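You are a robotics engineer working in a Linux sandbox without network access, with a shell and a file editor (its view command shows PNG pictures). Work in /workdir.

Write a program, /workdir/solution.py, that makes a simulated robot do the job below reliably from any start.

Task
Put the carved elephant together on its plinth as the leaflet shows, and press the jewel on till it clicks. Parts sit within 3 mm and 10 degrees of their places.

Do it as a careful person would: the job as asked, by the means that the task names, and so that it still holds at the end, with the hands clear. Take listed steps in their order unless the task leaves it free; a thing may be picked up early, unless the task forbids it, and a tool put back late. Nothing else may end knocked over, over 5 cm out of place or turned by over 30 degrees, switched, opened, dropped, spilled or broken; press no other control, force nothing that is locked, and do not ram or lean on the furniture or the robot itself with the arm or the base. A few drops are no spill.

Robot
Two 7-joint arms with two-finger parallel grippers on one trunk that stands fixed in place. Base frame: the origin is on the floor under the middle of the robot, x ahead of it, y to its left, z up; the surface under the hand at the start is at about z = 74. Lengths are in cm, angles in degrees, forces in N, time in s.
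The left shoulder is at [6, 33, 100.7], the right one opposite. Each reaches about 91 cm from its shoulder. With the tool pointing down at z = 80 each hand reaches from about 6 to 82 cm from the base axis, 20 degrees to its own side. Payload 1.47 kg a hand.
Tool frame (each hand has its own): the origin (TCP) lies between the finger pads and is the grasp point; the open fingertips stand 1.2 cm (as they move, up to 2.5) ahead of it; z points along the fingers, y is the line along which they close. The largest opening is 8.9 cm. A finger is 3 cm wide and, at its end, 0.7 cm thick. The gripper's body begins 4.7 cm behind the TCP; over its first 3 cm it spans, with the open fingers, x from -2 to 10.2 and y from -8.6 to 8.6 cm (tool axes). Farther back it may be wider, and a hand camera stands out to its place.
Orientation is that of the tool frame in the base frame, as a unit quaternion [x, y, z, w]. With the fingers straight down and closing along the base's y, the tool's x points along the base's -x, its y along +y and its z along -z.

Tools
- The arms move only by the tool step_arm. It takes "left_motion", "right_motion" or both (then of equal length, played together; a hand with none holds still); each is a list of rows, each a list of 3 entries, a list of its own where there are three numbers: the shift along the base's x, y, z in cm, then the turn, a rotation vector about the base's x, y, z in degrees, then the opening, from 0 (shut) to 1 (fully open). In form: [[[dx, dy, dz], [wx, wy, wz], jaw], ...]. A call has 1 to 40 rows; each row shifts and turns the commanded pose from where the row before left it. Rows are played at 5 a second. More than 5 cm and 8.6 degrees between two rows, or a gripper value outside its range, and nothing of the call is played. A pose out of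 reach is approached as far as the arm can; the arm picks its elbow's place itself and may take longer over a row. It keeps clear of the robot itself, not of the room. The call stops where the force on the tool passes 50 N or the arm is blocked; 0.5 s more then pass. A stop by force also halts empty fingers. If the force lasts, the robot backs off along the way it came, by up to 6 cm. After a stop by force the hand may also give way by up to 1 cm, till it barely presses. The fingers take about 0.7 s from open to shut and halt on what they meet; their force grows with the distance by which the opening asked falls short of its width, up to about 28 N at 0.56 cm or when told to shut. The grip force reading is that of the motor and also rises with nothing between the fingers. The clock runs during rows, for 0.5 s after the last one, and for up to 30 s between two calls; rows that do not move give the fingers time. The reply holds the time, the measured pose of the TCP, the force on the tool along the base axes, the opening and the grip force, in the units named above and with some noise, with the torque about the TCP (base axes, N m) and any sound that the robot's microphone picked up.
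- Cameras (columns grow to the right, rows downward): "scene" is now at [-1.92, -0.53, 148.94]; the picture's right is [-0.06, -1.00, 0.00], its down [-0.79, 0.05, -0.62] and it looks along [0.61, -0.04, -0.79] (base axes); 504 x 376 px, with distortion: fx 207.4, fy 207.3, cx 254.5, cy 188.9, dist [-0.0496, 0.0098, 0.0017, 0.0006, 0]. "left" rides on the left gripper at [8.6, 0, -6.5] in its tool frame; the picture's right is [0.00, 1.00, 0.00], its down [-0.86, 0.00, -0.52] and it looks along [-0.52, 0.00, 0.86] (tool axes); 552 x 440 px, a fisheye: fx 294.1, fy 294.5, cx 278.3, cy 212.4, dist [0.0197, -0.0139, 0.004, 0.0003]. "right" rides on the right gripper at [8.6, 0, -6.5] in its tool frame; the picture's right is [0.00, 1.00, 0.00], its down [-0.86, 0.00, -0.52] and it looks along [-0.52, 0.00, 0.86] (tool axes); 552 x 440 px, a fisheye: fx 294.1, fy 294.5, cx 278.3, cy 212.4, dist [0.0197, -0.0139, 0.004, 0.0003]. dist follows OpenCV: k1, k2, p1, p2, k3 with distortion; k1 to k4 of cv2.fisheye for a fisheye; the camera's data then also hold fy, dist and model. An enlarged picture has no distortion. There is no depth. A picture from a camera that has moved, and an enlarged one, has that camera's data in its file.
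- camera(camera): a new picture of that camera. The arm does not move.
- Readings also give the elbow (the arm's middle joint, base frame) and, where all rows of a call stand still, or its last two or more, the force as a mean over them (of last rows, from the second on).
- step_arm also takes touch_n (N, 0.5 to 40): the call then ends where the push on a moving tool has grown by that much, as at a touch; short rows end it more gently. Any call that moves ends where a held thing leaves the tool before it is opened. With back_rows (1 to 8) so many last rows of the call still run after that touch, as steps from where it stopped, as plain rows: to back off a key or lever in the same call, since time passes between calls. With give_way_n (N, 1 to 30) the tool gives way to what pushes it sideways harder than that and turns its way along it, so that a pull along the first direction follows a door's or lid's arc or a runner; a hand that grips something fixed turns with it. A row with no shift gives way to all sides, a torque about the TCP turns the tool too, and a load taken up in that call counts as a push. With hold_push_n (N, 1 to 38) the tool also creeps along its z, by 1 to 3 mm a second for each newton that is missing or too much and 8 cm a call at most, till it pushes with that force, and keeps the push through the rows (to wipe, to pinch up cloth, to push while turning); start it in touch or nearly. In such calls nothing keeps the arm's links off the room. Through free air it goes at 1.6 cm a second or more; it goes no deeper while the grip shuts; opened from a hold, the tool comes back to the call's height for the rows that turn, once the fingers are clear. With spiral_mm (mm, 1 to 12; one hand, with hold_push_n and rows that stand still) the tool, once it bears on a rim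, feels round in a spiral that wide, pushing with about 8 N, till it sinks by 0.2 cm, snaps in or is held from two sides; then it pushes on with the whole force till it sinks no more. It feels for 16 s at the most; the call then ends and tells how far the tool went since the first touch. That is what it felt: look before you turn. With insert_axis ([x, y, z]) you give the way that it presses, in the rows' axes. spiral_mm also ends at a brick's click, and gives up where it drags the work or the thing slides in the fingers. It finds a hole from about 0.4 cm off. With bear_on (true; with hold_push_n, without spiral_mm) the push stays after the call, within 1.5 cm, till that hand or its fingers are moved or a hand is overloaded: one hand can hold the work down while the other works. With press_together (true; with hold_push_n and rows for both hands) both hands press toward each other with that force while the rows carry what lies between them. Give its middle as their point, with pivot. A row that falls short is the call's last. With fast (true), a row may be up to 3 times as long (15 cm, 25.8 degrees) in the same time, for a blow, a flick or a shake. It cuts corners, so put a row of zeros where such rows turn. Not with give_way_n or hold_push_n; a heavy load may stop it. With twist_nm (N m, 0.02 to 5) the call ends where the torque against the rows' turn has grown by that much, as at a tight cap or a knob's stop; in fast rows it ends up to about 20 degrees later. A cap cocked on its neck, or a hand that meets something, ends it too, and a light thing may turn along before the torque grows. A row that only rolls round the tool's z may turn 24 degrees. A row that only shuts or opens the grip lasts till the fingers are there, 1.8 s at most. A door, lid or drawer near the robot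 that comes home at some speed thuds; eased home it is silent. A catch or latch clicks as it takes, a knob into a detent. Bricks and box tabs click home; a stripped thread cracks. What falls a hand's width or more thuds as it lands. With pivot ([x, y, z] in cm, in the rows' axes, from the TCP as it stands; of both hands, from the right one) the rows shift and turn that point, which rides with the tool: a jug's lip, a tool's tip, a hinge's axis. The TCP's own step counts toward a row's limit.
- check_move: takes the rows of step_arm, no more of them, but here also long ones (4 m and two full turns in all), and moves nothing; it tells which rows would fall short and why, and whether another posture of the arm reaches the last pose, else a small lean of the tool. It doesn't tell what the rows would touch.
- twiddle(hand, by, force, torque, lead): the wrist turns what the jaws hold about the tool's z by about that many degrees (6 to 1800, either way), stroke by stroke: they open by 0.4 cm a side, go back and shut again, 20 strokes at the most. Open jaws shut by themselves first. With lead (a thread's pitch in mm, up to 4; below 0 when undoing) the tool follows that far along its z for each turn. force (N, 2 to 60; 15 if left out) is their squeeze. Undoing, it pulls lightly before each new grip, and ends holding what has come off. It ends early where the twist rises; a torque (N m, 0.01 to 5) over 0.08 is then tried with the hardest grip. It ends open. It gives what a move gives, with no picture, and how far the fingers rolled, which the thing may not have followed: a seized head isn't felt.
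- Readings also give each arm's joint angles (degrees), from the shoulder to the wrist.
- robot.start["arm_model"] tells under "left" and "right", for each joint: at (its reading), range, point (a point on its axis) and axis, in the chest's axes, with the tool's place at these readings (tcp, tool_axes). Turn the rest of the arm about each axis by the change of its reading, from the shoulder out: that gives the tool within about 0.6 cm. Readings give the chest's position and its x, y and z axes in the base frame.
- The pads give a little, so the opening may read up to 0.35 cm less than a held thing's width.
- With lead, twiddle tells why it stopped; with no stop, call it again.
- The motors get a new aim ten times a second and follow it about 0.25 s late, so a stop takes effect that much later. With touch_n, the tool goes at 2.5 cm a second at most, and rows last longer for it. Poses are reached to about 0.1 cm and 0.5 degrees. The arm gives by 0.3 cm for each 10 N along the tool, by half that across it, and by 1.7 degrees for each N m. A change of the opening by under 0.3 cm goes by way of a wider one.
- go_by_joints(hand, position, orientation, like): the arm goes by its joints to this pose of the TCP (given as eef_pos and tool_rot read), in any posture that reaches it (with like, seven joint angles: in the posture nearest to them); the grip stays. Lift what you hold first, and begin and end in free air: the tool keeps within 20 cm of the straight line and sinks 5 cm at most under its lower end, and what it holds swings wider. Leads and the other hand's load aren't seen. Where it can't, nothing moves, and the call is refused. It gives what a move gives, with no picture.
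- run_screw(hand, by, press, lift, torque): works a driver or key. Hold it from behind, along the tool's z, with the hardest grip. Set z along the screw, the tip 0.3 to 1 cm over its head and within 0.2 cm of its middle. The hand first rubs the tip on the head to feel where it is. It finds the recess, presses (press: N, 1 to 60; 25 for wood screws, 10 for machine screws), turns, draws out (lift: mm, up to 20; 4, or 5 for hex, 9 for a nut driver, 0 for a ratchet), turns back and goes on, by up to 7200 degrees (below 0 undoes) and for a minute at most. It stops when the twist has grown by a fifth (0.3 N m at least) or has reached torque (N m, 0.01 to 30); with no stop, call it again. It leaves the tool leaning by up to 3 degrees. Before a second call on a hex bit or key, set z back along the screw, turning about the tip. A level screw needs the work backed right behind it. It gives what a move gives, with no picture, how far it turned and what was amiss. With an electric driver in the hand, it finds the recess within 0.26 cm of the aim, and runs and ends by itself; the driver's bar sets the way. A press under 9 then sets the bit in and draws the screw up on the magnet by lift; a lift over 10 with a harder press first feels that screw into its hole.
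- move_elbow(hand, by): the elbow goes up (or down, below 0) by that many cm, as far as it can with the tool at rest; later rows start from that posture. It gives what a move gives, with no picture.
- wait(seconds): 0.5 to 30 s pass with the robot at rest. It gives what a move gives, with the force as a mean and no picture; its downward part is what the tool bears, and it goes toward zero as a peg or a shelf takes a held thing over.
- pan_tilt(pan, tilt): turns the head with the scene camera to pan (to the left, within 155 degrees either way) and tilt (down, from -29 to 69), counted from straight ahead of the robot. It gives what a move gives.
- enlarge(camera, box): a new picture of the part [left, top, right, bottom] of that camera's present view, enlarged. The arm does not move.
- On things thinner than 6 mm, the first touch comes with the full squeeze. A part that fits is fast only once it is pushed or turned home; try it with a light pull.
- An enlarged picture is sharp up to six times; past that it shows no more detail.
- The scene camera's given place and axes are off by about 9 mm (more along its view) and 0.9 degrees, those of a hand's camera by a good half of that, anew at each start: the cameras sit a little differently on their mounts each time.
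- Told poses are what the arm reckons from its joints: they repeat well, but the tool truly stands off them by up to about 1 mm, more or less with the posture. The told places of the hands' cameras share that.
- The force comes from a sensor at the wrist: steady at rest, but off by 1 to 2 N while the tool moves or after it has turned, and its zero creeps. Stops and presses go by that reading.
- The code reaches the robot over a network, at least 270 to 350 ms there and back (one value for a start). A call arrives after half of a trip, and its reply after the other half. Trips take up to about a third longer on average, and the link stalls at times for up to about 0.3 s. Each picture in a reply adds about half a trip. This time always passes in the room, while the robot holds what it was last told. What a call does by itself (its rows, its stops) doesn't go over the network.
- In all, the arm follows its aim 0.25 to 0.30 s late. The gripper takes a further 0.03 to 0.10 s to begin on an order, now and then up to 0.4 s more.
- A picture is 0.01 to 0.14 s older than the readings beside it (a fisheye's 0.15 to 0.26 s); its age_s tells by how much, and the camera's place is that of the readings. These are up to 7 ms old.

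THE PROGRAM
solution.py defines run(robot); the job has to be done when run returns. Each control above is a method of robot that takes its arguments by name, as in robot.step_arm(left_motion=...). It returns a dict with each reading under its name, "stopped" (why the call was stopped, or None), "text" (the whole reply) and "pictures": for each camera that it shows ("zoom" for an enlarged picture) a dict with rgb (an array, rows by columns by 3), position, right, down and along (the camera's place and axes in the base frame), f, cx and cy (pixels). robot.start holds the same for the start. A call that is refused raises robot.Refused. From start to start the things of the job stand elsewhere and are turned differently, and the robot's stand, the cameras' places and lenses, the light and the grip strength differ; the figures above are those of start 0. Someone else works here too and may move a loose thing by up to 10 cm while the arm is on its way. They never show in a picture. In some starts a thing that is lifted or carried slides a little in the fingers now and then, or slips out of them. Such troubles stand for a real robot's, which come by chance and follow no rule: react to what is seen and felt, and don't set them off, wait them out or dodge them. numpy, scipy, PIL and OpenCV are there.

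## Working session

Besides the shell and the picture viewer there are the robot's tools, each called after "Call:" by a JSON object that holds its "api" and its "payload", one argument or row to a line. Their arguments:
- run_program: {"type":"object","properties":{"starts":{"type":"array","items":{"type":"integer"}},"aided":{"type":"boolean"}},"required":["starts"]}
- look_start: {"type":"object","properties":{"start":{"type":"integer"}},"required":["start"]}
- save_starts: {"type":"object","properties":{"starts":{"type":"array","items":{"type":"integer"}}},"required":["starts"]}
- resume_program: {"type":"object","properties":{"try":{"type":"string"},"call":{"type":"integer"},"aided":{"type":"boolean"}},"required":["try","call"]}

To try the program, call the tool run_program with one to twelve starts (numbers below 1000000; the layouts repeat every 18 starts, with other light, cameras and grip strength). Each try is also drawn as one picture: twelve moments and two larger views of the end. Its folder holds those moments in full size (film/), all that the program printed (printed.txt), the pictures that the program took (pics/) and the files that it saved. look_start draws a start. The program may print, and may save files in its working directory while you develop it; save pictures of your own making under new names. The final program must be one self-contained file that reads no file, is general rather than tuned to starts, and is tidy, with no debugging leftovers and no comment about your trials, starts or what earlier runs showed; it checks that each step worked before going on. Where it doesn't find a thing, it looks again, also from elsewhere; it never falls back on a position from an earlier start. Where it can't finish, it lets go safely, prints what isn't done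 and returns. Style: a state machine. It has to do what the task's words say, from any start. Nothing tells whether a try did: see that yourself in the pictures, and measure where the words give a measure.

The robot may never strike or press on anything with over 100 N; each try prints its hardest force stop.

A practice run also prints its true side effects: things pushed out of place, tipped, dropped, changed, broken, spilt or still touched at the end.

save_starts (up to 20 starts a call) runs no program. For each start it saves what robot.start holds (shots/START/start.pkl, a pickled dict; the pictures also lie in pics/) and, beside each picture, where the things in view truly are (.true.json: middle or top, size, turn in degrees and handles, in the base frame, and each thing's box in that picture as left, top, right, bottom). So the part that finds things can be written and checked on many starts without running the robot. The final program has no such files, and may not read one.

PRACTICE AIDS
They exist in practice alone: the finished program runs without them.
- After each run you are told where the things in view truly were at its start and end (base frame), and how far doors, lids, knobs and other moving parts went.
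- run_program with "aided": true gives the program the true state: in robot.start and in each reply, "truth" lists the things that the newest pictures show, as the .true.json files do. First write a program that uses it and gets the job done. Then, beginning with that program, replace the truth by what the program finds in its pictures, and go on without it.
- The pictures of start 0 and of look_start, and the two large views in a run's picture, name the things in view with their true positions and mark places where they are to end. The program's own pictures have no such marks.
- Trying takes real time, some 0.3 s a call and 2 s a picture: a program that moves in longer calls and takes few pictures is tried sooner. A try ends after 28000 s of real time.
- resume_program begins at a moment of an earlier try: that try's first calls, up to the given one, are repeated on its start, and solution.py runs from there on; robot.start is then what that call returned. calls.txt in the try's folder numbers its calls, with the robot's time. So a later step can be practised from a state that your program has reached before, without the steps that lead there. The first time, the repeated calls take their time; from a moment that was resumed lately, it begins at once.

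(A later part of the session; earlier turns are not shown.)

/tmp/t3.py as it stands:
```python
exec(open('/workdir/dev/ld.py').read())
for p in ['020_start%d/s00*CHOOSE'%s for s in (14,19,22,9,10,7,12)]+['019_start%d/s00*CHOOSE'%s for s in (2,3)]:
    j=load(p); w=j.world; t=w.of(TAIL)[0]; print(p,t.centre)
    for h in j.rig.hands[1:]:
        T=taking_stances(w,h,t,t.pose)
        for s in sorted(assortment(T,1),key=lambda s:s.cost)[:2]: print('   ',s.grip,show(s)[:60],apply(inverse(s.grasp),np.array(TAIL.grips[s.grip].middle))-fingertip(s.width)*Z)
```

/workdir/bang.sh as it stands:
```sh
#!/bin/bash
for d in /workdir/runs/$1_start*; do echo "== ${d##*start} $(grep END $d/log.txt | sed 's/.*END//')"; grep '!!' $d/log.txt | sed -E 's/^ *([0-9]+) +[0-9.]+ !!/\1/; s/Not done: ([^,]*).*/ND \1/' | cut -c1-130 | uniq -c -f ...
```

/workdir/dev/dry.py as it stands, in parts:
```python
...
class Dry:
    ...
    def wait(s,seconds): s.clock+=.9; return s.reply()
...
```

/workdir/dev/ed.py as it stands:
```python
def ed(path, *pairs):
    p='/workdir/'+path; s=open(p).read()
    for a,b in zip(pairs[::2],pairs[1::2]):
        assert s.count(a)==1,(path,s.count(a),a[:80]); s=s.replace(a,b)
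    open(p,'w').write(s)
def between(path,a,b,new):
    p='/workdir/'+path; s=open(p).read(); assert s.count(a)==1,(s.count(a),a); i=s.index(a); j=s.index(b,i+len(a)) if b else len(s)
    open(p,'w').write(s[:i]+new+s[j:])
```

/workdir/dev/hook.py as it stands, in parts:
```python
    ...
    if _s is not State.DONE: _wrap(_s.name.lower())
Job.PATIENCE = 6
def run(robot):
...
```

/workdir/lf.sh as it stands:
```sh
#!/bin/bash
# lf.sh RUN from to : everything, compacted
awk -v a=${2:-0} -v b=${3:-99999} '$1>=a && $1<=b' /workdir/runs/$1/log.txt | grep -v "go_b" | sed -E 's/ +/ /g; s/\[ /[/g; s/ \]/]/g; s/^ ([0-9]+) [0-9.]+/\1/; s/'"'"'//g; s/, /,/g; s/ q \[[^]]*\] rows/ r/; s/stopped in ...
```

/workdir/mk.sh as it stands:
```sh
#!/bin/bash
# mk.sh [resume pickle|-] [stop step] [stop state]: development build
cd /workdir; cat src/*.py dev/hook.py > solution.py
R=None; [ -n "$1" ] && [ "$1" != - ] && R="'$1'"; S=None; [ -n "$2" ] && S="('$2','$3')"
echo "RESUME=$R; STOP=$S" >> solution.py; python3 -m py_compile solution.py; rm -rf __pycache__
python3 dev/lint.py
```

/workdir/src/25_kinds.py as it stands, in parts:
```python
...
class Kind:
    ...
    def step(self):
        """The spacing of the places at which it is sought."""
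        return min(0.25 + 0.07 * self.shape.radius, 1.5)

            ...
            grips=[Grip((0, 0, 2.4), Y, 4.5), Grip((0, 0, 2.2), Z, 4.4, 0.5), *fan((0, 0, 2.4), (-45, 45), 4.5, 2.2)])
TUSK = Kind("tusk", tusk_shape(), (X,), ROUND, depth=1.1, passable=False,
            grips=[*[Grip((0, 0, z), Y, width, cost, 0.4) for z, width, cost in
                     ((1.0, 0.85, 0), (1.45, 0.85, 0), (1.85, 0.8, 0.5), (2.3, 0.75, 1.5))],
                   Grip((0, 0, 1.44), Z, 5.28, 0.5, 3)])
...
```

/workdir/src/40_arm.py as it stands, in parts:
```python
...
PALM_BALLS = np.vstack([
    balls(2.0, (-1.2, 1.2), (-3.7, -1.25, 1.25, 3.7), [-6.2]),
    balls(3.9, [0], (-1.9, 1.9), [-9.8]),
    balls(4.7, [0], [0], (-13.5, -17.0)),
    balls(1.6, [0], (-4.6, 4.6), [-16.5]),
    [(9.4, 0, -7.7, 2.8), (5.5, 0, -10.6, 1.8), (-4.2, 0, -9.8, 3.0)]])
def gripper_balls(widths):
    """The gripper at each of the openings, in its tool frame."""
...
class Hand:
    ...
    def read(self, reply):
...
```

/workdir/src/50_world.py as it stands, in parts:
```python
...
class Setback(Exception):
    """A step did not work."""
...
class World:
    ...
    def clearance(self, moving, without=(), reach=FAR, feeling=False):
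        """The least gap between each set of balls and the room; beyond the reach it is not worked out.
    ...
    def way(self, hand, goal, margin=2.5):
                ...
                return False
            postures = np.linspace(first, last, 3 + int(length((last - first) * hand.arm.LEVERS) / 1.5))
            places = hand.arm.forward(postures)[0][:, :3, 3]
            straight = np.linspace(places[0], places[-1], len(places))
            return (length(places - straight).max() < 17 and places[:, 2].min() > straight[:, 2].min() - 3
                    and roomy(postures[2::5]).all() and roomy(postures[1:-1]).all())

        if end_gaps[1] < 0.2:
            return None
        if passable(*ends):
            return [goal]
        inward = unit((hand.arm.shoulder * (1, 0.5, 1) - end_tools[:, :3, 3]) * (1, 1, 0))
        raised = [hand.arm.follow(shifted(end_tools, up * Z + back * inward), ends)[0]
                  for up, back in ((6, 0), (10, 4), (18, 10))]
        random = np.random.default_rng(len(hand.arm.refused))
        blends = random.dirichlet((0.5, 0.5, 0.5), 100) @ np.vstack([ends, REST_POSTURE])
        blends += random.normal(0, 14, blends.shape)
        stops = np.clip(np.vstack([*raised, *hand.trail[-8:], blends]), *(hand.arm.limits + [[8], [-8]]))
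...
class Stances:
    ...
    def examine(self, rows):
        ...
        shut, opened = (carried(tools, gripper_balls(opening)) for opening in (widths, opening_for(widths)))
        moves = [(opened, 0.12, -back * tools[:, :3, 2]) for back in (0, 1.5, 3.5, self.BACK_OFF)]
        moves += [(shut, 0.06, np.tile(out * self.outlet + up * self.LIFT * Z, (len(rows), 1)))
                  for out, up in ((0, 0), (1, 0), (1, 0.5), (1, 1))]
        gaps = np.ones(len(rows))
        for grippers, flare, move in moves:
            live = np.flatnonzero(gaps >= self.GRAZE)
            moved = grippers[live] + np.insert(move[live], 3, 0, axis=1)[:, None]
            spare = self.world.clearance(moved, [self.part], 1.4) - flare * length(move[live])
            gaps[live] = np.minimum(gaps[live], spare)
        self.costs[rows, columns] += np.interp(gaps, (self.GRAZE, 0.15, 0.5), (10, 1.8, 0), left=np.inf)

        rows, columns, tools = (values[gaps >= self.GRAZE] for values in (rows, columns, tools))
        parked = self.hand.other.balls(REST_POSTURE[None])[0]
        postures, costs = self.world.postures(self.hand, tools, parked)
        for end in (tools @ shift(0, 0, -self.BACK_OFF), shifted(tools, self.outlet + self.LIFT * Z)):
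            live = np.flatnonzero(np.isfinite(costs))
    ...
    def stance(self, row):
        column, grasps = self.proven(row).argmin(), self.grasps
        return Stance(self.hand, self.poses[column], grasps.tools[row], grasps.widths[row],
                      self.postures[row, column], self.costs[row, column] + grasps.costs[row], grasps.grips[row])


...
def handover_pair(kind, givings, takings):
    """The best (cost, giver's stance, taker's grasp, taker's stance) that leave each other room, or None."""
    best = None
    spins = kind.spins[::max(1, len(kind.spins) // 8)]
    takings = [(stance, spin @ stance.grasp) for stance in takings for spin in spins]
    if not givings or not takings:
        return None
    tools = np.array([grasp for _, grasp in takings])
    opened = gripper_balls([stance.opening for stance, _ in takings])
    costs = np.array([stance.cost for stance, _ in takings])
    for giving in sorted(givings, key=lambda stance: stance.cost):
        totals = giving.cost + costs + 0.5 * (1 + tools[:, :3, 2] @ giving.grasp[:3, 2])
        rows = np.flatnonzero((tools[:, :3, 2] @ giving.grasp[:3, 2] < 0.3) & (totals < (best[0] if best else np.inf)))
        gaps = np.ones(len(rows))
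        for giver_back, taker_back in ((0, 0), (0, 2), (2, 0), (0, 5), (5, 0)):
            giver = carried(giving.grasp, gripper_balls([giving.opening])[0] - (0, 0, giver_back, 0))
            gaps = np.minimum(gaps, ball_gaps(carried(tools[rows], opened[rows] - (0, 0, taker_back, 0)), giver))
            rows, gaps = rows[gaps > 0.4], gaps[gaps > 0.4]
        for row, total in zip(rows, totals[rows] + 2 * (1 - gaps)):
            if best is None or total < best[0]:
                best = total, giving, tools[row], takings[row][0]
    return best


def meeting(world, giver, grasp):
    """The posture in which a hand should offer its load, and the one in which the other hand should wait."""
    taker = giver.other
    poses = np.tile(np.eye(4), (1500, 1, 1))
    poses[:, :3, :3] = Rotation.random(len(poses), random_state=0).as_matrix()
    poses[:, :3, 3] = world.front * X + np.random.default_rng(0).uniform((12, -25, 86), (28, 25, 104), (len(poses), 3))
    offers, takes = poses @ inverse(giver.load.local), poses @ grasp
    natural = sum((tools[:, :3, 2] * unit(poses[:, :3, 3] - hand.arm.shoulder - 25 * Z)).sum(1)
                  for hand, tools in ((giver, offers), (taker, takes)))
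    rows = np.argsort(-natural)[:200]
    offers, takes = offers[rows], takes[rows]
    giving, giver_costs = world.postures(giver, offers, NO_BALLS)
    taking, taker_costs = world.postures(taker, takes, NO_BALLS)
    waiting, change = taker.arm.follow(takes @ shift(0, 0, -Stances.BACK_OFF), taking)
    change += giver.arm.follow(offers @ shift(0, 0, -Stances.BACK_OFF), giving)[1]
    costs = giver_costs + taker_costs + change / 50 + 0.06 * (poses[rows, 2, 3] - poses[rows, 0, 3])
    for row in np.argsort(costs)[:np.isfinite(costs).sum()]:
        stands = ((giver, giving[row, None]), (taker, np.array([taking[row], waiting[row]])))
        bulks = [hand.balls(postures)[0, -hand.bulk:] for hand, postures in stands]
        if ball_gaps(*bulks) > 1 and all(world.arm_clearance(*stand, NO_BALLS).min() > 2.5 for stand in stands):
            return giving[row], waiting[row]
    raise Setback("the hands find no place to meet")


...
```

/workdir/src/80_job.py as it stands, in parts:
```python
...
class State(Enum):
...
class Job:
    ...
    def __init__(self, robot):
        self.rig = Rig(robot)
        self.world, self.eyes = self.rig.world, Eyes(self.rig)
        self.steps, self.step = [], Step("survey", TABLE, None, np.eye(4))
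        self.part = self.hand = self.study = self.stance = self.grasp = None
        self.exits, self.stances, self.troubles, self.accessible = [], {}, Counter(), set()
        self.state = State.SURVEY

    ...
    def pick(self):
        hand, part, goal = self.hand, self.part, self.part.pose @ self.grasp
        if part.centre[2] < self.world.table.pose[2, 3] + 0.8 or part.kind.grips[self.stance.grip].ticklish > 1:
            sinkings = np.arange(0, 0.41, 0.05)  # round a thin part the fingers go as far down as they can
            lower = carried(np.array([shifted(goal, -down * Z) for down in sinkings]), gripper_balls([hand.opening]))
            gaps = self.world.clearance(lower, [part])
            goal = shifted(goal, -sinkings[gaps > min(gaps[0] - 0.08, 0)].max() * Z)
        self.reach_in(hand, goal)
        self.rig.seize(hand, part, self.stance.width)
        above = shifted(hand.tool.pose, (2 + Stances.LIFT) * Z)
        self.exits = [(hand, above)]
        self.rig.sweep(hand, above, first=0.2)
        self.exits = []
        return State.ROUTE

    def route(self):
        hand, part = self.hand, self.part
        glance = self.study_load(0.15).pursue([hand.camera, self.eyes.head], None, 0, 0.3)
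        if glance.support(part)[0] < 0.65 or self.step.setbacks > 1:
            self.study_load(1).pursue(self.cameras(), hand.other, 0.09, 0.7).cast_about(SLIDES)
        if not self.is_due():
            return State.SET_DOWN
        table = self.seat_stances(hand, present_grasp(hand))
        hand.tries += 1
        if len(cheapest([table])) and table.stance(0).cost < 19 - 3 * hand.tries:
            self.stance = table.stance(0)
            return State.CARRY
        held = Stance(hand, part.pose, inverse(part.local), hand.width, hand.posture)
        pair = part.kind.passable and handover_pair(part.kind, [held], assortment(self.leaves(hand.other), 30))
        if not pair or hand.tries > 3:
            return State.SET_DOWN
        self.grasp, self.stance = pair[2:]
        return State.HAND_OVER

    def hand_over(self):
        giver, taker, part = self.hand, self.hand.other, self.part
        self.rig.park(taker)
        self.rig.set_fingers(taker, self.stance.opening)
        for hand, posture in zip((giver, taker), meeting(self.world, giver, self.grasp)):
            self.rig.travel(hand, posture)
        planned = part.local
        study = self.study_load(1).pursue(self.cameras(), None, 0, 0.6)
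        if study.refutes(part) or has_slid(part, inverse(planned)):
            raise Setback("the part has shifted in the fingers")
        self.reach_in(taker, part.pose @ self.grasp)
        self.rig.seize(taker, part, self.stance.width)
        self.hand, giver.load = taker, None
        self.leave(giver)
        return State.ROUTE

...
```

```bash
cd /workdir; cat > /tmp/e.py <<'EOF'
exec(open('/workdir/dev/ed.py').read())
ed('src/50_world.py','self.world.clearance(moved, [self.part], 1.4)','self.world.clearance(moved, [self.part], 1.4, feeling=True)')
ed('src/80_job.py','gaps > min(gaps[0] - 0.08, 0)','gaps > min(gaps[0], 0) - 0.1')
EOF
python3 /tmp/e.py; export OMP_NUM_THREADS=1 OPENBLAS_NUM_THREADS=1; grep -E "stance|SET_DOWN|ROUTE" v/dry_10.txt | tail -16 | cut -c1-150;  python3 /tmp/t3.py
```

```text
 433  490.0   stance left cost 3.3 tilt 0 tip [0.27 0.   1.45] dir [1. 0. 0.] q [ 29.  18.   1. 132.  -1.  30.  60.]
 440  504.8 ROUTE right tusk (real 122 cpu 123)
 448  507.7   stance left cost 3.3 tilt 0 tip [0.27 0.   1.45] dir [1. 0. 0.] q [ 29.  18.   1. 132.  -1.  30.  60.]
 448  507.7 SET_DOWN right tusk (real 124 cpu 124)
 458  523.0   stance left cost 3.2 tilt 0 tip [0.27 0.   1.  ] dir [1. 0. 0.] q [  2.  13.   7. 139.  -3.  28.  72.]
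 465  534.6 ROUTE right tusk (real 147 cpu 148)
 473  537.8   stance left cost 3.2 tilt 0 tip [0.27 0.   1.  ] dir [1. 0. 0.] q [  2.  13.   7. 139.  -3.  28.  72.]
 473  537.8 SET_DOWN right tusk (real 149 cpu 150)
 482  551.0   stance left cost 3.2 tilt 0 tip [0.27 0.   1.  ] dir [1. 0. 0.] q [  2.  13.   7. 139.  -3.  28.  72.]
 487  560.4 ROUTE right tusk (real 171 cpu 171)
 495  563.7   stance left cost 3.2 tilt 0 tip [0.27 0.   1.  ] dir [1. 0. 0.] q [  2.  13.   7. 139.  -3.  28.  72.]
 495  563.7 SET_DOWN right tusk (real 172 cpu 172)
 504  576.9   stance left cost 3.2 tilt 0 tip [0.27 0.   1.  ] dir [1. 0. 0.] q [  2.  13.   7. 139.  -3.  28.  72.]
 509  586.3 ROUTE right tusk (real 192 cpu 193)
 517  589.5   stance left cost 3.2 tilt 0 tip [0.27 0.   1.  ] dir [1. 0. 0.] q [  2.  13.   7. 139.  -3.  28.  72.]
 517  589.5 SET_DOWN right tusk (real 194 cpu 194)
020_start14/s00*CHOOSE [ 65.92 -47.85  74.61]
    6 r c7.6 w2.8 tilt43 tip[-0.82  0.54 -1.02] dir[ 0.   -0.71 -0 [-1.03 -0.   -0.27]
    7 r c13.8 w5.5 tilt61 tip[-0.17  0.75 -1.85] dir[ 0.74 -0.51 - [-1.03  0.   -0.27]
020_start19/s00*CHOOSE [ 85.56 -38.75  74.58]
    8 r c7.3 w0.9 tilt29 tip[-2.03 -0.16 -4.  ] dir[-0.    0.87 -0 [-1.03  0.   -0.41]
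    7 r c7.7 w5.5 tilt33 tip[ 0.12 -0.17 -2.03] dir[ 0.44  0.86 -0 [-1.03 -0.   -0.41]
020_start22/s00*CHOOSE [ 68.45 -10.52  75.42]
    7 r c11.0 w5.5 tilt30 tip[-1.06 -1.03 -1.33] dir[-0.86  0.01   [-1.03  0.   -0.27]
    2 r c11.5 w2.0 tilt9 tip[-0.39 -0.88  0.16] dir[-0.89  0.34  0 [-1.03  0.   -0.27]
020_start9/s00*CHOOSE [ 33.95 -43.55  75.06]
    5 r c14.1 w2.5 tilt6 tip[-1.39  0.11 -0.98] dir[-0.09  0.99 -0 [ 1.03  0.   -0.27]
020_start10/s00*CHOOSE [ 57.33 -15.59  75.92]
    7 r c6.7 w5.5 tilt20 tip[-1.34  0.   -1.17] dir[-0.86  0.01  0 [-0.  -0.  -0.6]
    11 r c10.6 w0.9 tilt53 tip[-2.03  0.   -3.96] dir[-0.68 -0.68 - [-1.03  0.   -0.27]
020_start7/s00*CHOOSE [ 72.13 -37.46  74.39]
    1 r c1.9 w2.0 tilt21 tip[1.05 0.31 0.  ] dir[ 0.26  0.97 -0.   [-1.03  0.   -0.6 ]
    2 r c2.5 w2.0 tilt25 tip[ 1.28  0.22 -0.44] dir[ 0.32  0.94 -0 [-1.03  0.   -0.6 ]
020_start12/s00*CHOOSE [ 54.2  -18.24  74.6 ]
    6 r c5.6 w2.8 tilt5 tip[-0.82  0.41  0.93] dir[-0.  1. -0.] x[ [-1.03  0.   -0.41]
    8 r c6.9 w0.9 tilt5 tip[-2.03  0.27 -2.9 ] dir[-0.  1. -0.] x[ [ 0.    0.   -0.27]
019_start2/s00*CHOOSE [ 37.3  -46.81  74.52]
    1 r c2.5 w2.0 tilt6 tip[ 0.5  -0.41 -0.  ] dir[ 0. -1.  0.] x[ [ 0.6   0.   -0.41]
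    2 r c2.7 w2.0 tilt2 tip[ 1.11 -0.49 -0.38] dir[-0.08 -1.    0. [ 1.03  0.   -0.41]
019_start3/s00*CHOOSE [ 59.56 -46.5   74.57]
    1 r c2.3 w2.0 tilt43 tip[-1.25  0.3   0.  ] dir[-0.71 -0.71  0 [-1.03 -0.   -0.6 ]
    2 r c3.1 w2.0 tilt48 tip[-0.74  0.52  0.29] dir[-0.72 -0.65  0 [-1.03 -0.   -0.41]
```

```bash
cd /workdir; cat > /tmp/e.py <<'EOF'
exec(open('/workdir/dev/ed.py').read())
ed('src/25_kinds.py','ROUND, depth=1.1, passable=False,','ROUND, depth=1.1,','(2.3, 0.75, 1.5))],','(2.3, 0.75, 1.5), (0.1, 0.86, 1))],')
ed('src/80_job.py','if not pair or hand.tries > 3:','if not pair or pair[0] > 9 + 2 * self.step.setbacks or hand.tries > 3:')
EOF
python3 /tmp/e.py; export OMP_NUM_THREADS=1 OPENBLAS_NUM_THREADS=1; for s in 10 14 19 15; do echo 020_start$s/s00*_CHOOSE; done | timeout 570 xargs -P2 -I{} sh -c 'python3 dev/dry.py "{}" 2>&1 | tail -3 | cut -c1-600'
```

```text
020_start14/s00*_CHOOSE sim 799 calls 748 pics 344 cpu 141 HO ['left tusk', 'tail'] SD ['right tusk', 'tail'] {'The elephant is together and the jewel has clicked.': 1} costs ['4.5', '4.5', '4.5', '6.4', '6.4']
020_start10/s00*_CHOOSE sim 906 calls 845 pics 390 cpu 194 HO ['leg 3', 'left tusk', 'right tusk', 'tail', 'tail', 'tail', 'tail'] SD ['right tusk', 'tail'] {'tail: the hands find no place to meet': 3, 'The elephant is together and the jewel has clicked.': 1} costs ['5.0', '5.6', '5.6', '12.0']
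020_start15/s00*_CHOOSE sim 728 calls 690 pics 333 cpu 108 HO ['left tusk', 'right tusk', 'tail'] SD [] {'The elephant is together and the jewel has clicked.': 1} costs ['5.0', '5.9', '6.3']
020_start19/s00*_CHOOSE sim 825 calls 771 pics 359 cpu 176 HO ['right tusk', 'tail'] SD ['jewel', 'left tusk', 'tail'] {'The elephant is together and the jewel has clicked.': 1} costs ['4.8', '7.3', '7.3', '4.8']
```

```bash
cd /workdir; cat > /tmp/e.py <<'EOF'
exec(open('/workdir/dev/ed.py').read())
ed('src/50_world.py','''    opened = gripper_balls([stance.opening for stance, _ in takings])
''','''    opened = gripper_balls([stance.opening for stance, _ in takings])
    opened[:, -len(PALM_BALLS):, 3] += 0.7
''','''    raise Setback("the hands find no place to meet")
''','''    return None
''','''and the one in which the other hand should wait."""''','''and the one in which the other should wait; or None."""')
between('src/80_job.py','        if not pair or pair[0] > 9','    def hand_over','''        if not pair or pair[0] > 9 + 2 * self.step.setbacks or hand.tries > 3:
            return State.SET_DOWN
        self.grasp, self.stance = pair[2:]
        self.meeting = meeting(self.world, hand, self.grasp)
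        return State.HAND_OVER if self.meeting else State.SET_DOWN

''')
ed('src/80_job.py','zip((giver, taker), meeting(self.world, giver, self.grasp))','zip((giver, taker), self.meeting)','self.stance = self.grasp = None','self.stance = self.grasp = self.meeting = None')
ed('dev/hook.py','Job.PATIENCE = 6','Job.PATIENCE = 7')
EOF
python3 /tmp/e.py; ./mk.sh -
```

```text
  File "/tmp/e.py", line 14
    ''')
    ^
SyntaxError: unterminated triple-quoted string literal (detected at line 16)
```

Call:
{"api": "run_program", "payload": {
  "starts": [28,32,37,40,27,29,31,34],
  "aided": true
}}

```text
start 28: the program ran to its end; ended at 996 s after 552 calls; force stops 0; side effects: none; picture: runs/021_start28/film.png
truly, at the start (base frame, cm): oval plinth middle [68.1, -1.1, 74.9], turned 96.0 degrees; elephant leg middle [83.8, 24.6, 77.2], turned 174.0 degrees; elephant leg middle [43.4, -1.0, 77.2], turned 162.0 degrees; elephant leg middle [72.9, 25.3, 75.2], turned -89.0 degrees; elephant leg middle [72.4, 17.3, 77.2], turned 70.0 degrees; elephant body middle [53.6, 31.4, 77.9], turned 69.0 degrees; elephant head middle [70.0, -18.2, 77.0], turned -64.0 degrees; elephant ear middle [55.6, -18.6, 78.1], turned 104.0 degrees; elephant ear middle [57.1, -25.0, 78.1], turned 104.0 degrees; elephant tail middle [63.9, -32.3, 75.1], turned -12.0 degrees; wooden tusk middle [79.7, -36.8, 75.7], turned -67.0 degrees; wooden tusk middle [84.3, -34.8, 75.7], turned -67.0 degrees; saddle middle [46.4, 13.8, 76.2], turned 68.0 degrees; lotus cup middle [54.5, 4.2, 75.5], turned -125.0 degrees; flame jewel middle [45.1, -29.5, 75.7], turned 133.0 degrees; ear holder middle [57.1, -25.0, 76.6], turned -76.0 degrees
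truly, at the end (base frame, cm): oval plinth middle [68.1, -1.2, 74.9], turned 96.0 degrees; elephant leg middle [66.3, 1.6, 78.0], turned -34.0 degrees; elephant leg middle [69.9, -4.0, 78.0], turned -56.0 degrees; elephant leg middle [69.3, 1.9, 78.0], turned 25.0 degrees; elephant leg middle [66.9, -4.4, 78.0], turned 78.0 degrees; elephant body middle [67.9, 0.6, 84.3], turned 96.0 degrees; elephant head middle [67.1, 8.7, 85.6], turned 96.0 degrees; elephant ear middle [55.6, -18.6, 78.1], turned 104.0 degrees; elephant ear middle [57.1, -25.0, 78.1], turned 104.0 degrees; elephant tail middle [63.9, -32.3, 75.1], turned -12.0 degrees; wooden tusk middle [62.8, 12.8, 74.4], turned -67.0 degrees; wooden tusk middle [54.1, 1.5, 78.0], turned 92.0 degrees; saddle middle [68.1, -1.3, 85.1], turned 96.0 degrees; lotus cup middle [54.5, 4.3, 75.5], turned -125.0 degrees; flame jewel middle [45.1, -29.5, 75.7], turned 133.0 degrees; ear holder middle [57.1, -25.0, 76.6], turned -76.0 degrees
Not done: left tusk, right tusk, left ear, right ear, tail, cup, jewel

start 32: the program ran to its end; ended at 487 s after 267 calls; force stops 0; side effects: none; picture: runs/021_start32/film.png
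truly, at the start (base frame, cm): oval plinth middle [63.4, -6.6, 74.9], turned -91.0 degrees; elephant leg middle [70.1, 6.3, 77.2], turned 93.0 degrees; elephant leg middle [39.7, 5.9, 77.2], turned -80.0 degrees; elephant leg middle [64.4, 8.1, 77.2], turned -172.0 degrees; elephant leg middle [75.6, 29.5, 77.2], turned 28.0 degrees; elephant body middle [51.2, 32.7, 77.9], turned -153.0 degrees; elephant head middle [66.2, -26.4, 77.0], turned -116.0 degrees; elephant ear middle [51.5, -21.7, 78.1], turned 105.0 degrees; elephant ear middle [53.2, -28.0, 78.1], turned 105.0 degrees; elephant tail middle [66.2, -47.9, 74.5], turned -135.0 degrees; wooden tusk middle [74.3, -38.5, 75.7], turned -89.0 degrees; wooden tusk middle [79.2, -38.3, 75.7], turned -89.0 degrees; saddle middle [52.8, 20.6, 76.2], turned -142.0 degrees; lotus cup middle [48.2, 7.1, 75.5], turned 121.0 degrees; flame jewel middle [42.7, -19.1, 75.7], turned -137.0 degrees; ear holder middle [53.2, -28.1, 76.6], turned -75.0 degrees
truly, at the end (base frame, cm): oval plinth middle [63.4, -6.6, 74.9], turned -92.0 degrees; elephant leg middle [65.0, -3.7, 78.0], turned 78.0 degrees; elephant leg middle [64.8, -9.7, 78.0], turned 24.0 degrees; elephant leg middle [61.7, -9.6, 78.0], turned -143.0 degrees; elephant leg middle [97.7, 35.1, 75.2], turned 24.0 degrees; elephant body middle [51.2, 32.7, 77.9], turned -153.0 degrees; elephant head middle [66.2, -26.4, 77.0], turned -116.0 degrees; elephant ear middle [51.5, -21.7, 78.1], turned 105.0 degrees; elephant ear middle [53.2, -28.0, 78.1], turned 105.0 degrees; elephant tail middle [66.2, -47.9, 74.5], turned -135.0 degrees; wooden tusk middle [74.3, -38.5, 75.7], turned -89.0 degrees; wooden tusk middle [79.2, -38.3, 75.7], turned -89.0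 degrees; saddle middle [52.8, 20.6, 76.2], turned -142.0 degrees; lotus cup middle [48.2, 7.1, 75.5], turned 121.0 degrees; flame jewel middle [42.7, -19.1, 75.7], turned -137.0 degrees; ear holder middle [53.2, -28.1, 76.6], turned -75.0 degrees
Not done: leg 4, body, saddle, head, left tusk, right tusk, left ear, right ear, tail, cup

start 37: the program ran to its end; ended at 1100 s after 557 calls; force stops 0; side effects: none; picture: runs/021_start37/film.png
truly, at the start (base frame, cm): oval plinth middle [65.5, -5.4, 74.9], turned 179.0 degrees; elephant leg middle [57.3, 17.0, 77.2], turned -148.0 degrees; elephant leg middle [60.5, 11.0, 77.2], turned 15.0 degrees; elephant leg middle [79.2, 27.2, 77.2], turned -46.0 degrees; elephant leg middle [41.8, -8.5, 77.2], turned 78.0 degrees; elephant body middle [52.0, 30.5, 77.9], turned 93.0 degrees; elephant head middle [67.8, -18.0, 77.0], turned -82.0 degrees; elephant ear middle [49.7, -19.6, 78.1], turned 122.0 degrees; elephant ear middle [53.3, -25.2, 78.1], turned 122.0 degrees; elephant tail middle [85.7, -39.0, 74.5], turned 45.0 degrees; wooden tusk middle [65.9, -41.4, 75.7], turned -102.0 degrees; wooden tusk middle [70.8, -42.4, 75.7], turned -102.0 degrees; saddle middle [42.8, -0.5, 76.2], turned -119.0 degrees; lotus cup middle [49.2, 11.4, 75.5], turned 28.0 degrees; flame jewel middle [51.5, -4.1, 75.7], turned -93.0 degrees; ear holder middle [53.2, -25.2, 76.6], turned -58.0 degrees
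truly, at the end (base frame, cm): oval plinth middle [65.5, -5.4, 74.9], turned 179.0 degrees; elephant leg middle [68.6, -4.0, 78.0], turned -133.0 degrees; elephant leg middle [62.4, -6.8, 78.0], turned -75.0 degrees; elephant leg middle [62.5, -3.8, 78.0], turned -122.0 degrees; elephant leg middle [68.5, -7.0, 78.0], turned -73.0 degrees; elephant body middle [63.6, -5.3, 84.3], turned 177.0 degrees; elephant head middle [55.5, -4.9, 85.6], turned 177.0 degrees; elephant ear middle [49.7, -19.6, 78.1], turned 122.0 degrees; elephant ear middle [53.3, -25.2, 78.1], turned 122.0 degrees; elephant tail middle [85.7, -39.0, 74.5], turned 45.0 degrees; wooden tusk middle [53.6, -7.2, 83.7], turned 121.0 degrees; wooden tusk middle [55.0, -15.0, 74.4], turned -66.0 degrees; saddle middle [65.5, -5.4, 85.1], turned 178.0 degrees; lotus cup middle [49.2, 11.4, 75.5], turned 28.0 degrees; flame jewel middle [57.8, 16.4, 75.7], turned -92.0 degrees; ear holder middle [53.2, -25.2, 76.6], turned -58.0 degrees
Not done: right tusk, left ear, right ear, tail, cup, jewel

start 40: the program ran to its end; ended at 889 s after 497 calls; force stops 0; side effects: none; picture: runs/021_start40/film.png
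truly, at the start (base frame, cm): oval plinth middle [62.8, -5.9, 74.9], turned -81.0 degrees; elephant leg middle [80.4, 36.0, 77.2], turned 68.0 degrees; elephant leg middle [47.0, 18.0, 77.2], turned -100.0 degrees; elephant leg middle [47.4, 23.2, 77.2], turned 44.0 degrees; elephant leg middle [65.9, 10.8, 77.2], turned 100.0 degrees; elephant body middle [62.3, 23.6, 78.0], turned -105.0 degrees; elephant head middle [74.0, -22.5, 77.0], turned -104.0 degrees; elephant ear middle [60.2, -27.6, 78.1], turned 94.0 degrees; elephant ear middle [60.7, -34.2, 78.1], turned 94.0 degrees; elephant tail middle [68.9, -11.0, 75.1], turned 179.0 degrees; wooden tusk middle [83.0, -33.5, 75.7], turned -64.0 degrees; wooden tusk middle [87.5, -31.3, 75.7], turned -64.0 degrees; saddle middle [50.1, -1.9, 76.2], turned 55.0 degrees; lotus cup middle [49.7, -17.5, 75.5], turned -54.0 degrees; flame jewel middle [52.2, -23.7, 75.7], turned 28.0 degrees; ear holder middle [60.7, -34.2, 76.6], turned -86.0 degrees
truly, at the end (base frame, cm): oval plinth middle [62.8, -5.9, 74.9], turned -81.0 degrees; elephant leg middle [60.8, -3.2, 78.0], turned -73.0 degrees; elephant leg middle [64.8, -8.6, 78.0], turned -61.0 degrees; elephant leg middle [61.8, -9.1, 78.0], turned 39.0 degrees; elephant leg middle [63.8, -2.7, 78.0], turned 139.0 degrees; elephant body middle [62.5, -4.1, 84.3], turned 100.0 degrees; elephant head middle [61.1, 3.9, 85.6], turned 99.0 degrees; elephant ear middle [60.2, -27.6, 78.1], turned 94.0 degrees; elephant ear middle [60.7, -34.2, 78.1], turned 94.0 degrees; elephant tail middle [68.9, -11.0, 75.1], turned 178.0 degrees; wooden tusk middle [78.5, -9.7, 74.4], turned 157.0 degrees; wooden tusk middle [70.6, 1.6, 74.4], turned 63.0 degrees; saddle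 middle [62.8, -6.0, 85.1], turned 100.0 degrees; lotus cup middle [49.7, -17.5, 75.5], turned -54.0 degrees; flame jewel middle [52.2, -23.7, 75.7], turned 28.0 degrees; tusk rest middle [58.8, 22.7, 74.9], turned -20.0 degrees
Not done: left tusk, right tusk, left ear, right ear, tail, cup, jewel

start 27: the program ran to its end; ended at 921 s after 506 calls; force stops 0; side effects: elephant saddle on the floor; picture: runs/021_start27/film.png
truly, at the start (base frame, cm): oval plinth middle [49.9, -8.8, 74.9], turned -99.0 degrees; elephant leg middle [51.3, 12.3, 77.2], turned -169.0 degrees; elephant leg middle [53.7, 26.6, 77.2], turned 14.0 degrees; elephant leg middle [73.2, 11.3, 77.2], turned -171.0 degrees; elephant leg middle [60.5, -9.1, 77.2], turned 107.0 degrees; elephant body middle [35.7, 15.1, 77.9], turned 119.0 degrees; elephant head middle [52.6, -30.1, 77.0], turned -85.0 degrees; elephant ear middle [40.5, -31.9, 78.1], turned 74.0 degrees; elephant ear middle [38.7, -38.3, 78.1], turned 74.0 degrees; elephant tail middle [34.0, -43.9, 75.2], turned -44.0 degrees; wooden tusk middle [54.6, -51.5, 75.7], turned -77.0 degrees; wooden tusk middle [59.5, -50.4, 75.7], turned -77.0 degrees; saddle middle [35.6, -20.8, 76.2], turned 12.0 degrees; lotus cup middle [34.3, -6.5, 75.5], turned 59.0 degrees; flame jewel middle [40.9, -1.1, 75.7], turned -179.0 degrees; ear holder middle [38.7, -38.3, 76.6], turned -106.0 degrees
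truly, at the end (base frame, cm): oval plinth middle [49.9, -8.8, 74.9], turned -99.0 degrees; elephant leg middle [51.0, -12.0, 78.0], turned -102.0 degrees; elephant leg middle [48.0, -11.5, 78.0], turned 21.0 degrees; elephant leg middle [48.9, -5.6, 78.0], turned 106.0 degrees; elephant leg middle [51.9, -6.0, 78.0], turned -126.0 degrees; elephant body middle [50.3, -6.8, 84.3], turned 81.0 degrees; elephant head middle [52.6, -30.1, 77.0], turned -85.0 degrees; elephant ear middle [40.5, -31.9, 78.1], turned 74.0 degrees; elephant ear middle [38.7, -38.3, 78.1], turned 74.0 degrees; elephant tail middle [34.0, -43.9, 75.2], turned -44.0 degrees; wooden tusk middle [54.6, -51.5, 75.7], turned -77.0 degrees; wooden tusk middle [59.5, -50.4, 75.7], turned -77.0 degrees; saddle middle [27.4, -34.9, 2.2], turned -72.0 degrees; lotus cup middle [34.3, -6.5, 75.5], turned 59.0 degrees; flame jewel middle [40.9, -1.1, 75.7], turned -179.0 degrees; ear holder middle [38.7, -38.3, 76.6], turned -106.0 degrees
Not done: saddle, head, left tusk, right tusk, left ear, right ear, tail, cup, jewel

start 29: the program ran to its end; ended at 1350 s after 733 calls; force stops 0; side effects: none; picture: runs/021_start29/film.png
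truly, at the start (base frame, cm): oval plinth middle [61.2, -16.7, 74.9], turned -173.0 degrees; elephant leg middle [55.4, 25.2, 77.2], turned 171.0 degrees; elephant leg middle [64.2, 27.4, 77.2], turned -164.0 degrees; elephant leg middle [48.4, -6.3, 77.2], turned 108.0 degrees; elephant leg middle [63.6, -2.2, 77.2], turned 16.0 degrees; elephant body middle [41.7, 18.3, 77.9], turned 145.0 degrees; elephant head middle [65.7, -35.0, 77.0], turned -82.0 degrees; elephant ear middle [54.0, -37.3, 78.1], turned 90.0 degrees; elephant ear middle [54.0, -43.9, 78.1], turned 90.0 degrees; elephant tail middle [59.9, -29.6, 74.5], turned 92.0 degrees; wooden tusk middle [72.0, -48.1, 75.7], turned -73.0 degrees; wooden tusk middle [76.8, -46.6, 75.7], turned -73.0 degrees; saddle middle [53.6, 6.1, 76.2], turned 9.0 degrees; lotus cup middle [38.1, -24.6, 75.5], turned -148.0 degrees; flame jewel middle [38.8, 6.1, 75.7], turned 106.0 degrees; leg holder middle [64.0, 13.0, 75.0], turned -90.0 degrees
truly, at the end (base frame, cm): oval plinth middle [61.2, -16.7, 74.9], turned -173.0 degrees; elephant leg middle [64.0, -14.9, 78.0], turned -121.0 degrees; elephant leg middle [58.0, -15.6, 78.0], turned -95.0 degrees; elephant leg middle [64.3, -17.8, 78.0], turned -5.0 degrees; elephant leg middle [58.4, -18.6, 78.0], turned 99.0 degrees; elephant body middle [59.3, -16.9, 84.3], turned -174.0 degrees; elephant head middle [51.2, -17.8, 85.6], turned -175.0 degrees; elephant ear middle [53.7, -20.0, 85.8], turned -175.0 degrees; elephant ear middle [53.3, -15.1, 85.8], turned 5.0 degrees; elephant tail middle [71.6, -16.1, 74.5], turned 172.0 degrees; wooden tusk middle [49.6, -20.5, 83.6], turned 124.0 degrees; wooden tusk middle [49.2, -15.4, 83.7], turned 67.0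 degrees; saddle middle [61.1, -16.7, 85.1], turned 6.0 degrees; lotus cup middle [38.1, -24.6, 75.5], turned -148.0 degrees; flame jewel middle [38.8, 6.1, 75.7], turned 106.0 degrees; tusk rest middle [44.6, 9.7, 74.9], turned 37.0 degrees
Not done: tail, cup, jewel

start 31: the program ran to its end; ended at 1553 s after 886 calls; force stops 0; side effects: none; picture: runs/021_start31/film.png
truly, at the start (base frame, cm): oval plinth middle [51.3, -4.9, 74.9], turned -2.0 degrees; elephant leg middle [79.7, 27.9, 77.2], turned 1.0 degrees; elephant leg middle [64.3, -3.3, 77.2], turned 22.0 degrees; elephant leg middle [58.2, 5.7, 77.2], turned 35.0 degrees; elephant leg middle [38.9, 8.1, 77.2], turned -124.0 degrees; elephant body middle [46.0, 27.2, 77.9], turned -14.0 degrees; elephant head middle [62.5, -18.6, 77.0], turned -97.0 degrees; elephant ear middle [38.8, -16.9, 78.1], turned 104.0 degrees; elephant ear middle [40.4, -23.3, 78.1], turned 104.0 degrees; elephant tail middle [58.4, -11.7, 74.5], turned -109.0 degrees; wooden tusk middle [65.1, -39.0, 75.7], turned -52.0 degrees; wooden tusk middle [69.0, -35.9, 75.7], turned -52.0 degrees; saddle middle [36.1, -2.5, 76.2], turned 169.0 degrees; lotus cup middle [52.2, 17.6, 75.5], turned -99.0 degrees; flame jewel middle [48.7, 11.8, 75.7], turned -168.0 degrees; ear holder middle [40.3, -23.3, 76.6], turned -76.0 degrees
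truly, at the end (base frame, cm): oval plinth middle [51.3, -4.9, 74.9], turned -2.0 degrees; elephant leg middle [48.4, -3.4, 78.0], turned 59.0 degrees; elephant leg middle [48.3, -6.3, 78.0], turned 139.0 degrees; elephant leg middle [54.4, -3.6, 78.0], turned 153.0 degrees; elephant leg middle [54.3, -6.6, 78.0], turned 114.0 degrees; elephant body middle [49.5, -4.9, 84.3], turned 177.0 degrees; elephant head middle [41.4, -4.5, 85.6], turned 175.0 degrees; elephant ear middle [43.5, -7.1, 85.8], turned 175.0 degrees; elephant ear middle [43.9, -2.2, 85.8], turned -5.0 degrees; elephant tail middle [56.6, -5.2, 84.2], turned 177.0 degrees; wooden tusk middle [39.3, -6.9, 83.6], turned -67.0 degrees; wooden tusk middle [39.8, -1.7, 83.6], turned 55.0 degrees; saddle middle [51.4, -5.0, 85.1], turned -2.0 degrees; lotus cup middle [51.4, -5.0, 88.8], turned 179.0 degrees; flame jewel middle [51.4, -5.0, 91.1], turned -94.0 degrees; ear holder middle [40.3, -23.3, 76.6], turned -76.0 degrees
The elephant is together and the jewel has clicked.

start 34: the program ran to its end; ended at 1148 s after 556 calls; force stops 0; side effects: none; picture: runs/021_start34/film.png
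truly, at the start (base frame, cm): oval plinth middle [53.6, 1.1, 74.9], turned -130.0 degrees; elephant leg middle [61.7, 14.2, 77.2], turned -98.0 degrees; elephant leg middle [87.5, 26.1, 77.2], turned -102.0 degrees; elephant leg middle [41.5, 21.9, 77.2], turned 150.0 degrees; elephant leg middle [61.4, 30.5, 77.2], turned -50.0 degrees; elephant body middle [53.8, 31.7, 77.9], turned 95.0 degrees; elephant head middle [67.8, -24.5, 77.0], turned -72.0 degrees; elephant ear middle [58.8, -24.4, 78.1], turned 90.0 degrees; elephant ear middle [58.8, -31.0, 78.1], turned 90.0 degrees; elephant tail middle [43.9, -40.6, 74.5], turned -42.0 degrees; wooden tusk middle [74.6, -36.3, 75.7], turned -80.0 degrees; wooden tusk middle [79.5, -35.5, 75.7], turned -80.0 degrees; saddle middle [54.9, 17.7, 76.2], turned -156.0 degrees; lotus cup middle [47.4, -13.4, 75.5], turned 23.0 degrees; flame jewel middle [53.1, -13.7, 75.7], turned -1.0 degrees; ear holder middle [58.7, -31.0, 76.6], turned -90.0 degrees
truly, at the end (base frame, cm): oval plinth middle [53.6, 1.1, 74.9], turned -130.0 degrees; elephant leg middle [54.4, 4.3, 78.0], turned -2.0 degrees; elephant leg middle [87.5, 26.1, 77.2], turned -102.0 degrees; elephant leg middle [56.7, 2.3, 78.0], turned -39.0 degrees; elephant leg middle [52.8, -2.2, 78.0], turned 106.0 degrees; elephant body middle [53.8, 31.7, 77.9], turned 95.0 degrees; elephant head middle [67.8, -24.5, 77.0], turned -72.0 degrees; elephant ear middle [58.8, -24.4, 78.1], turned 90.0 degrees; elephant ear middle [58.8, -31.0, 78.1], turned 90.0 degrees; elephant tail middle [43.9, -40.6, 74.5], turned -42.0 degrees; wooden tusk middle [74.6, -36.3, 75.7], turned -80.0 degrees; wooden tusk middle [79.5, -35.5, 75.7], turned -80.0 degrees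; saddle middle [54.9, 17.7, 76.2], turned -156.0 degrees; lotus cup middle [47.4, -13.4, 75.5], turned 23.0 degrees; flame jewel middle [53.1, -13.7, 75.7], turned -1.0 degrees; ear holder middle [58.7, -31.0, 76.6], turned -90.0 degrees
Not done: leg 4, body, saddle, head, left tusk, right tusk, left ear, right ear, tail, cup
```

```bash
cd /workdir; sed -i "s/or None.\"\"\"')/or None.\"\"\"''')/" /tmp/e.py; python3 /tmp/e.py; ./bang.sh 021 | cut -c1-900; python3 dev/picks.py 021 tusk | cut -c1-200
```

```text
== 27  real 1155 cpu 238
294 saddle: the saddle slipped out of the fingers
2x 319 saddle: the part is not where it was
2x 401 saddle: the part is not in sight
505 saddle: the part is not where it was
506 ND saddle
== 28  real 1369 cpu 278
225 leg 4: the leg slipped out of the fingers
3x 448 left tusk: the part has shifted in the fingers
2x 510 left tusk: the robot refused: it found no way there; nothing moved
548 ND left tusk
== 29  real 1802 cpu 347
2x 652 tail: the robot refused: it found no way there; nothing moved
678 tail: the tail slipped out of the fingers
3x 694 tail: neither hand can get at the part
727 ND tail
== 31  real 2086 cpu 378
404 left tusk: the left arm has no free way
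2x 709 cup: its square hole is not in line with the peg; turning it on by a petal
886 The elephant is together and the jewel has clicked.
== 32  real 704 cpu 143
203 leg 4: the leg slipped out of the fingers
204 leg 4: stopped (left hand): the held thing left the tool; the commanded pose is now the measured one
4x 221 leg 4: neither hand can get at the part
267 ND leg 4
== 34  real 1383 cpu 367
6x 247 leg 4: the part is not in sight
556 ND leg 4
== 37  real 1479 cpu 325
3x 469 right tusk: the part has shifted in the fingers
2x 543 right tusk: the part is not where it was
557 ND right tusk
== 40  real 1273 cpu 241
386 left tusk: the fingers met something on their way to the part
401 left tusk: the robot refused: it found no way there; nothing moved
421 left tusk: the part has shifted in the fingers
439 left tusk: the robot refused: it found no way there; nothing moved
466 left tusk: the part is not clearly seen in the fingers
493 ND left tusk
28 
 433 P r c4.9 t15 [.22 -.82 1.44] [-.5 -.87 0] te[-.05 0 .07] w5.59 
 439 H l c2.1 t44 [-.55 0 1.92] [-.97 0 -.26] te[-.04 .08 .17] !448 part has shifted in the fi 
 463 H l c1.5 t45 [.6 0 2.48] [1. 0 0] te[-.13 2.15 -4.57] !470 part has shifted in the fi 
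 485 H l c1.5 t45 [.6 0 2.48] [1. 0 0] te[-1.5 -2.52 -5.21] !493 part has shifted in the fi !510 ound no way there; nothing !526 ound no way there; nothing SET
29 
 394 P r c6.6 t16 [.01 0 2.51] [-.97 0 .26] te[.04 -.06 -.16] w0.85 REL 
 454 P r c4.5 t15 [.22 .82 1.44] [.87 .5 0] te[.09 .1 -.16] w5.53 
 460 H l c2.5 t60 [.41 0 2.05] [1. 0 0] te[.06 .1 -.14] w0.85 REL
31 
 373 P r c4.2 t1 [.42 .42 1.44] [.71 .71 0] te[-.05 -.04 -.19] w5.28 
 384 H l c2.2 t53 [.13 0 1.14] [-.71 0 -.71] te[.1 -.02 -.21] w0.84 !404 left arm has no free way REL 
 456 P r c4.4 t2 [.42 .42 1.44] [.71 .71 0] te[-.06 -.03 -.18] w5.28 
 462 H l c1.9 t60 [-.41 0 2.03] [-1. 0 0] te[-.06 .02 -.17] w0.84 REL
37 
 385 P r c1.8 t31 [-.28 0 2.03] [.87 0 .5] te[.02 -.02 .04] w0.84 SET 
 404 P r c1.3 t11 [-.01 0 2.51] [.97 0 .26] te[.06 0 .16] T w0.84 REL 
 454 P r c4.8 t15 [-.73 .42 1.44] [-.26 .97 0] te[.04 -.01 0] w5.6 
 460 H l c1.5 t59 [-.73 0 1.87] [-.97 0 -.26] te[.09 .08 .09] !469 part has shifted in the fi 
 484 H l c1.3 t46 [.6 0 2.48] [1. 0 0] te[-1.77 5.98 -13.17] !491 part has shifted in the fi 
 506 H l c1.3 t46 [.6 0 2.48] [1. 0 0] te[-6.86 -4.25 -14.39] !514 part has shifted in the fi SET !543 part is not where it was !557 part is not where it was
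40 
 367 P r c5.7 t15 [.73 -.42 1.44] [.26 -.97 0] te[-.01 -.07 .12] w5.61 
 373 H l c2.1 t44 [-.55 0 1.92] [-.97 0 -.26] te[-.03 -.03 .13] T !386 fingers met something on t 
 399 H l c2.0 t60 [.41 0 2.05] [1. 0 0] te[-.1 .05 .14] !401 ound no way there; nothing 
 413 H l c1.5 t45 [.6 0 2.48] [1. 0 0] te[-3.01 1.44 -5.03] !421 part has shifted in the fi !439 ound no way there; nothing !466 part is not clearly seen i SET
```

```bash
cd /workdir; ./lf.sh 021_start27 284 296 | cut -c1-190; echo; ./lf.sh 021_start32 190 206 | cut -c1-190; echo;  ./lf.sh 021_start28 216 226 | cut -c1-190; echo; grep -E "stock" runs/021_start34/log.txt | head -4 | cut -c1-200; grep -h "cal table" runs/021_start34/log.txt | tr -s ' '; awk '$1==294' runs/021_start27/log.txt | head -1 | cut -c1-200
```

```text
284 fit saddle [s,l,r,r] moved [-.07 .04 -.03 .05 -.01 -0.] d.054 sup [.84 1.] true-est [-.11 .01 -.04]
284 PICK saddle 
285 step r [36.6 -20.61 80.71] w 7.68 r 2 
286 step r [35.49 -20.89 76.47] w 7.68 r 15 {touch_n: 3.5} 
287 step r [35.51 -20.88 76.5] w 6.75 r 2 
288 step r [35.52 -20.84 83.52] w 5.63 r 10 
288 ROUTE saddle 
290 fit saddle [r,s] moved [-.01 0. -.08 -.03 -.35 -.02] d.041 sup [.2 .85] true-est [-10.76 -26.15 -79.9]
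293 fit saddle [s,l,r] moved [.17 -.24 .04 -.5 -8.45 -.49] d.071 sup [.25 .91] true-est [-8.63 -13.98 -80.96]
293 fit saddle [s,l,r] moved [-.01 -.14 -0. .09 .03 -.5] d.071 sup [.25 .91] true-est [-8.65 -13.84 -80.96]
293 stance right cost 1.1 tilt 15 tip [-.73 -0. -2.52] dir [-.26 0. -.97]
293 SET_DOWN saddle 
294 !! saddle: the saddle slipped out of the fingers
294 RECOVER saddle 
294 SEEK saddle 

192 fit leg [s,l] moved [.03 -.04 -0. -.02 -.02 0.] d.069 sup [.9 1.] true-est [-0. .11 -.07]
192 PLAN leg 4 
192 stance left cost .8 tilt 0 tip [-.6 -0. 1.9] dir [0. 0. -1.]
192 APPROACH leg 4 
193 step l [68.18 30.16 91.11] w 3.36 r 1 
196 fit leg [s,l,l] moved [-.01 -.01 0. -.02 .02 0.] d.050 sup [.89 1.] true-est [0. .12 -.07]
196 PICK leg 4 
197 step l [74.97 29.56 83.94] w 3.36 r 2 
198 step l [74.99 29.56 79.41] w 3.36 r 15 {touch_n: 3.5} 
199 step l [74.99 29.55 79.44] w 2.39 r 2 
200 step l [74.97 29.51 86.41] w 2.39 r 10 
200 ROUTE leg 4 
202 fit leg [l,s] moved [-.07 -.01 .03 .14 .03 -.21] d.042 sup [.78 .96] true-est [.03 .05 -.03]
202 stance left cost .4 tilt 0 tip [-.53 .17 1.9] dir [0. -0. -1.]
202 CARRY leg 4 
203 !! leg 4: the leg slipped out of the fingers
203 RECOVER leg 4 
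203 SEEK leg 4 
204 !! leg 4: stopped (left hand): the held thing left the tool; the commanded pose is now the measured one
204 RECOVER leg 4 
204 SEEK leg 4 

217 fit leg [s,l,l] moved [.01 0. 0. 0. -0. -0.] d.047 sup [.9 1.] true-est [-.09 -.11 .03]
217 PICK leg 4 
218 step l [80.39 25.68 84.54] w 3.4 r 2 
219 step l [82.47 25.08 80.55] w 3.4 r 15 {touch_n: 3.5} 
220 step l [82.47 25.08 80.58] w 2.4 r 2 
221 step l [82.43 25.11 87.55] w 2.4 r 10 
221 ROUTE leg 4 
223 fit leg [l,s] moved [.06 -.06 -.02 .01 .31 -.27] d.044 sup [.88 .94] true-est [-.1 -.06 .12]
223 stance left cost .8 tilt 31 tip [-.3 .09 3.52] dir [.49 -.13 -.86]
223 CARRY leg 4 
225 !! leg 4: the leg slipped out of the fingers
225 RECOVER leg 4 
225 SEEK leg 4 

  10    9.3   stock plinth 0.73 [53.  1.], body 0.84 [54. 32.], head 0.89 [ 68. -24.], leg 0.91 [41. 22.], leg 0.84 [61. 31.], leg 0.84 [62. 15.], jewel 0.91 [ 53. -13.], cup 0.88 [ 47. -13.], ear hol
  10    9.3   stock  MISSING ['leg']
 193  372.7   stock  MISSING ['leg']
 196  386.9   stock  MISSING ['leg']
 49 146.2 cal table [ 16.33 -48.86 73.99 -0.01 0.02 -0.14] leaflet [75.11 -4.28 74.36 -0.13 0.96 -3.27] plinth [53.56 1. 73.97 -0.35 0.15 49.71] true-est [0.04 0.09 0.03] yaw -130.0/50 tilt 0
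 294  511.5     go_b r [ 35.56 -20.84  83.46] F [-0.1, -0.2, -0.1] w 0.0 q [ -4  -5  25 144   5  55   4] dq 49 stopped (right hand): the held thing left the tool; the commanded pose is now the measure
```

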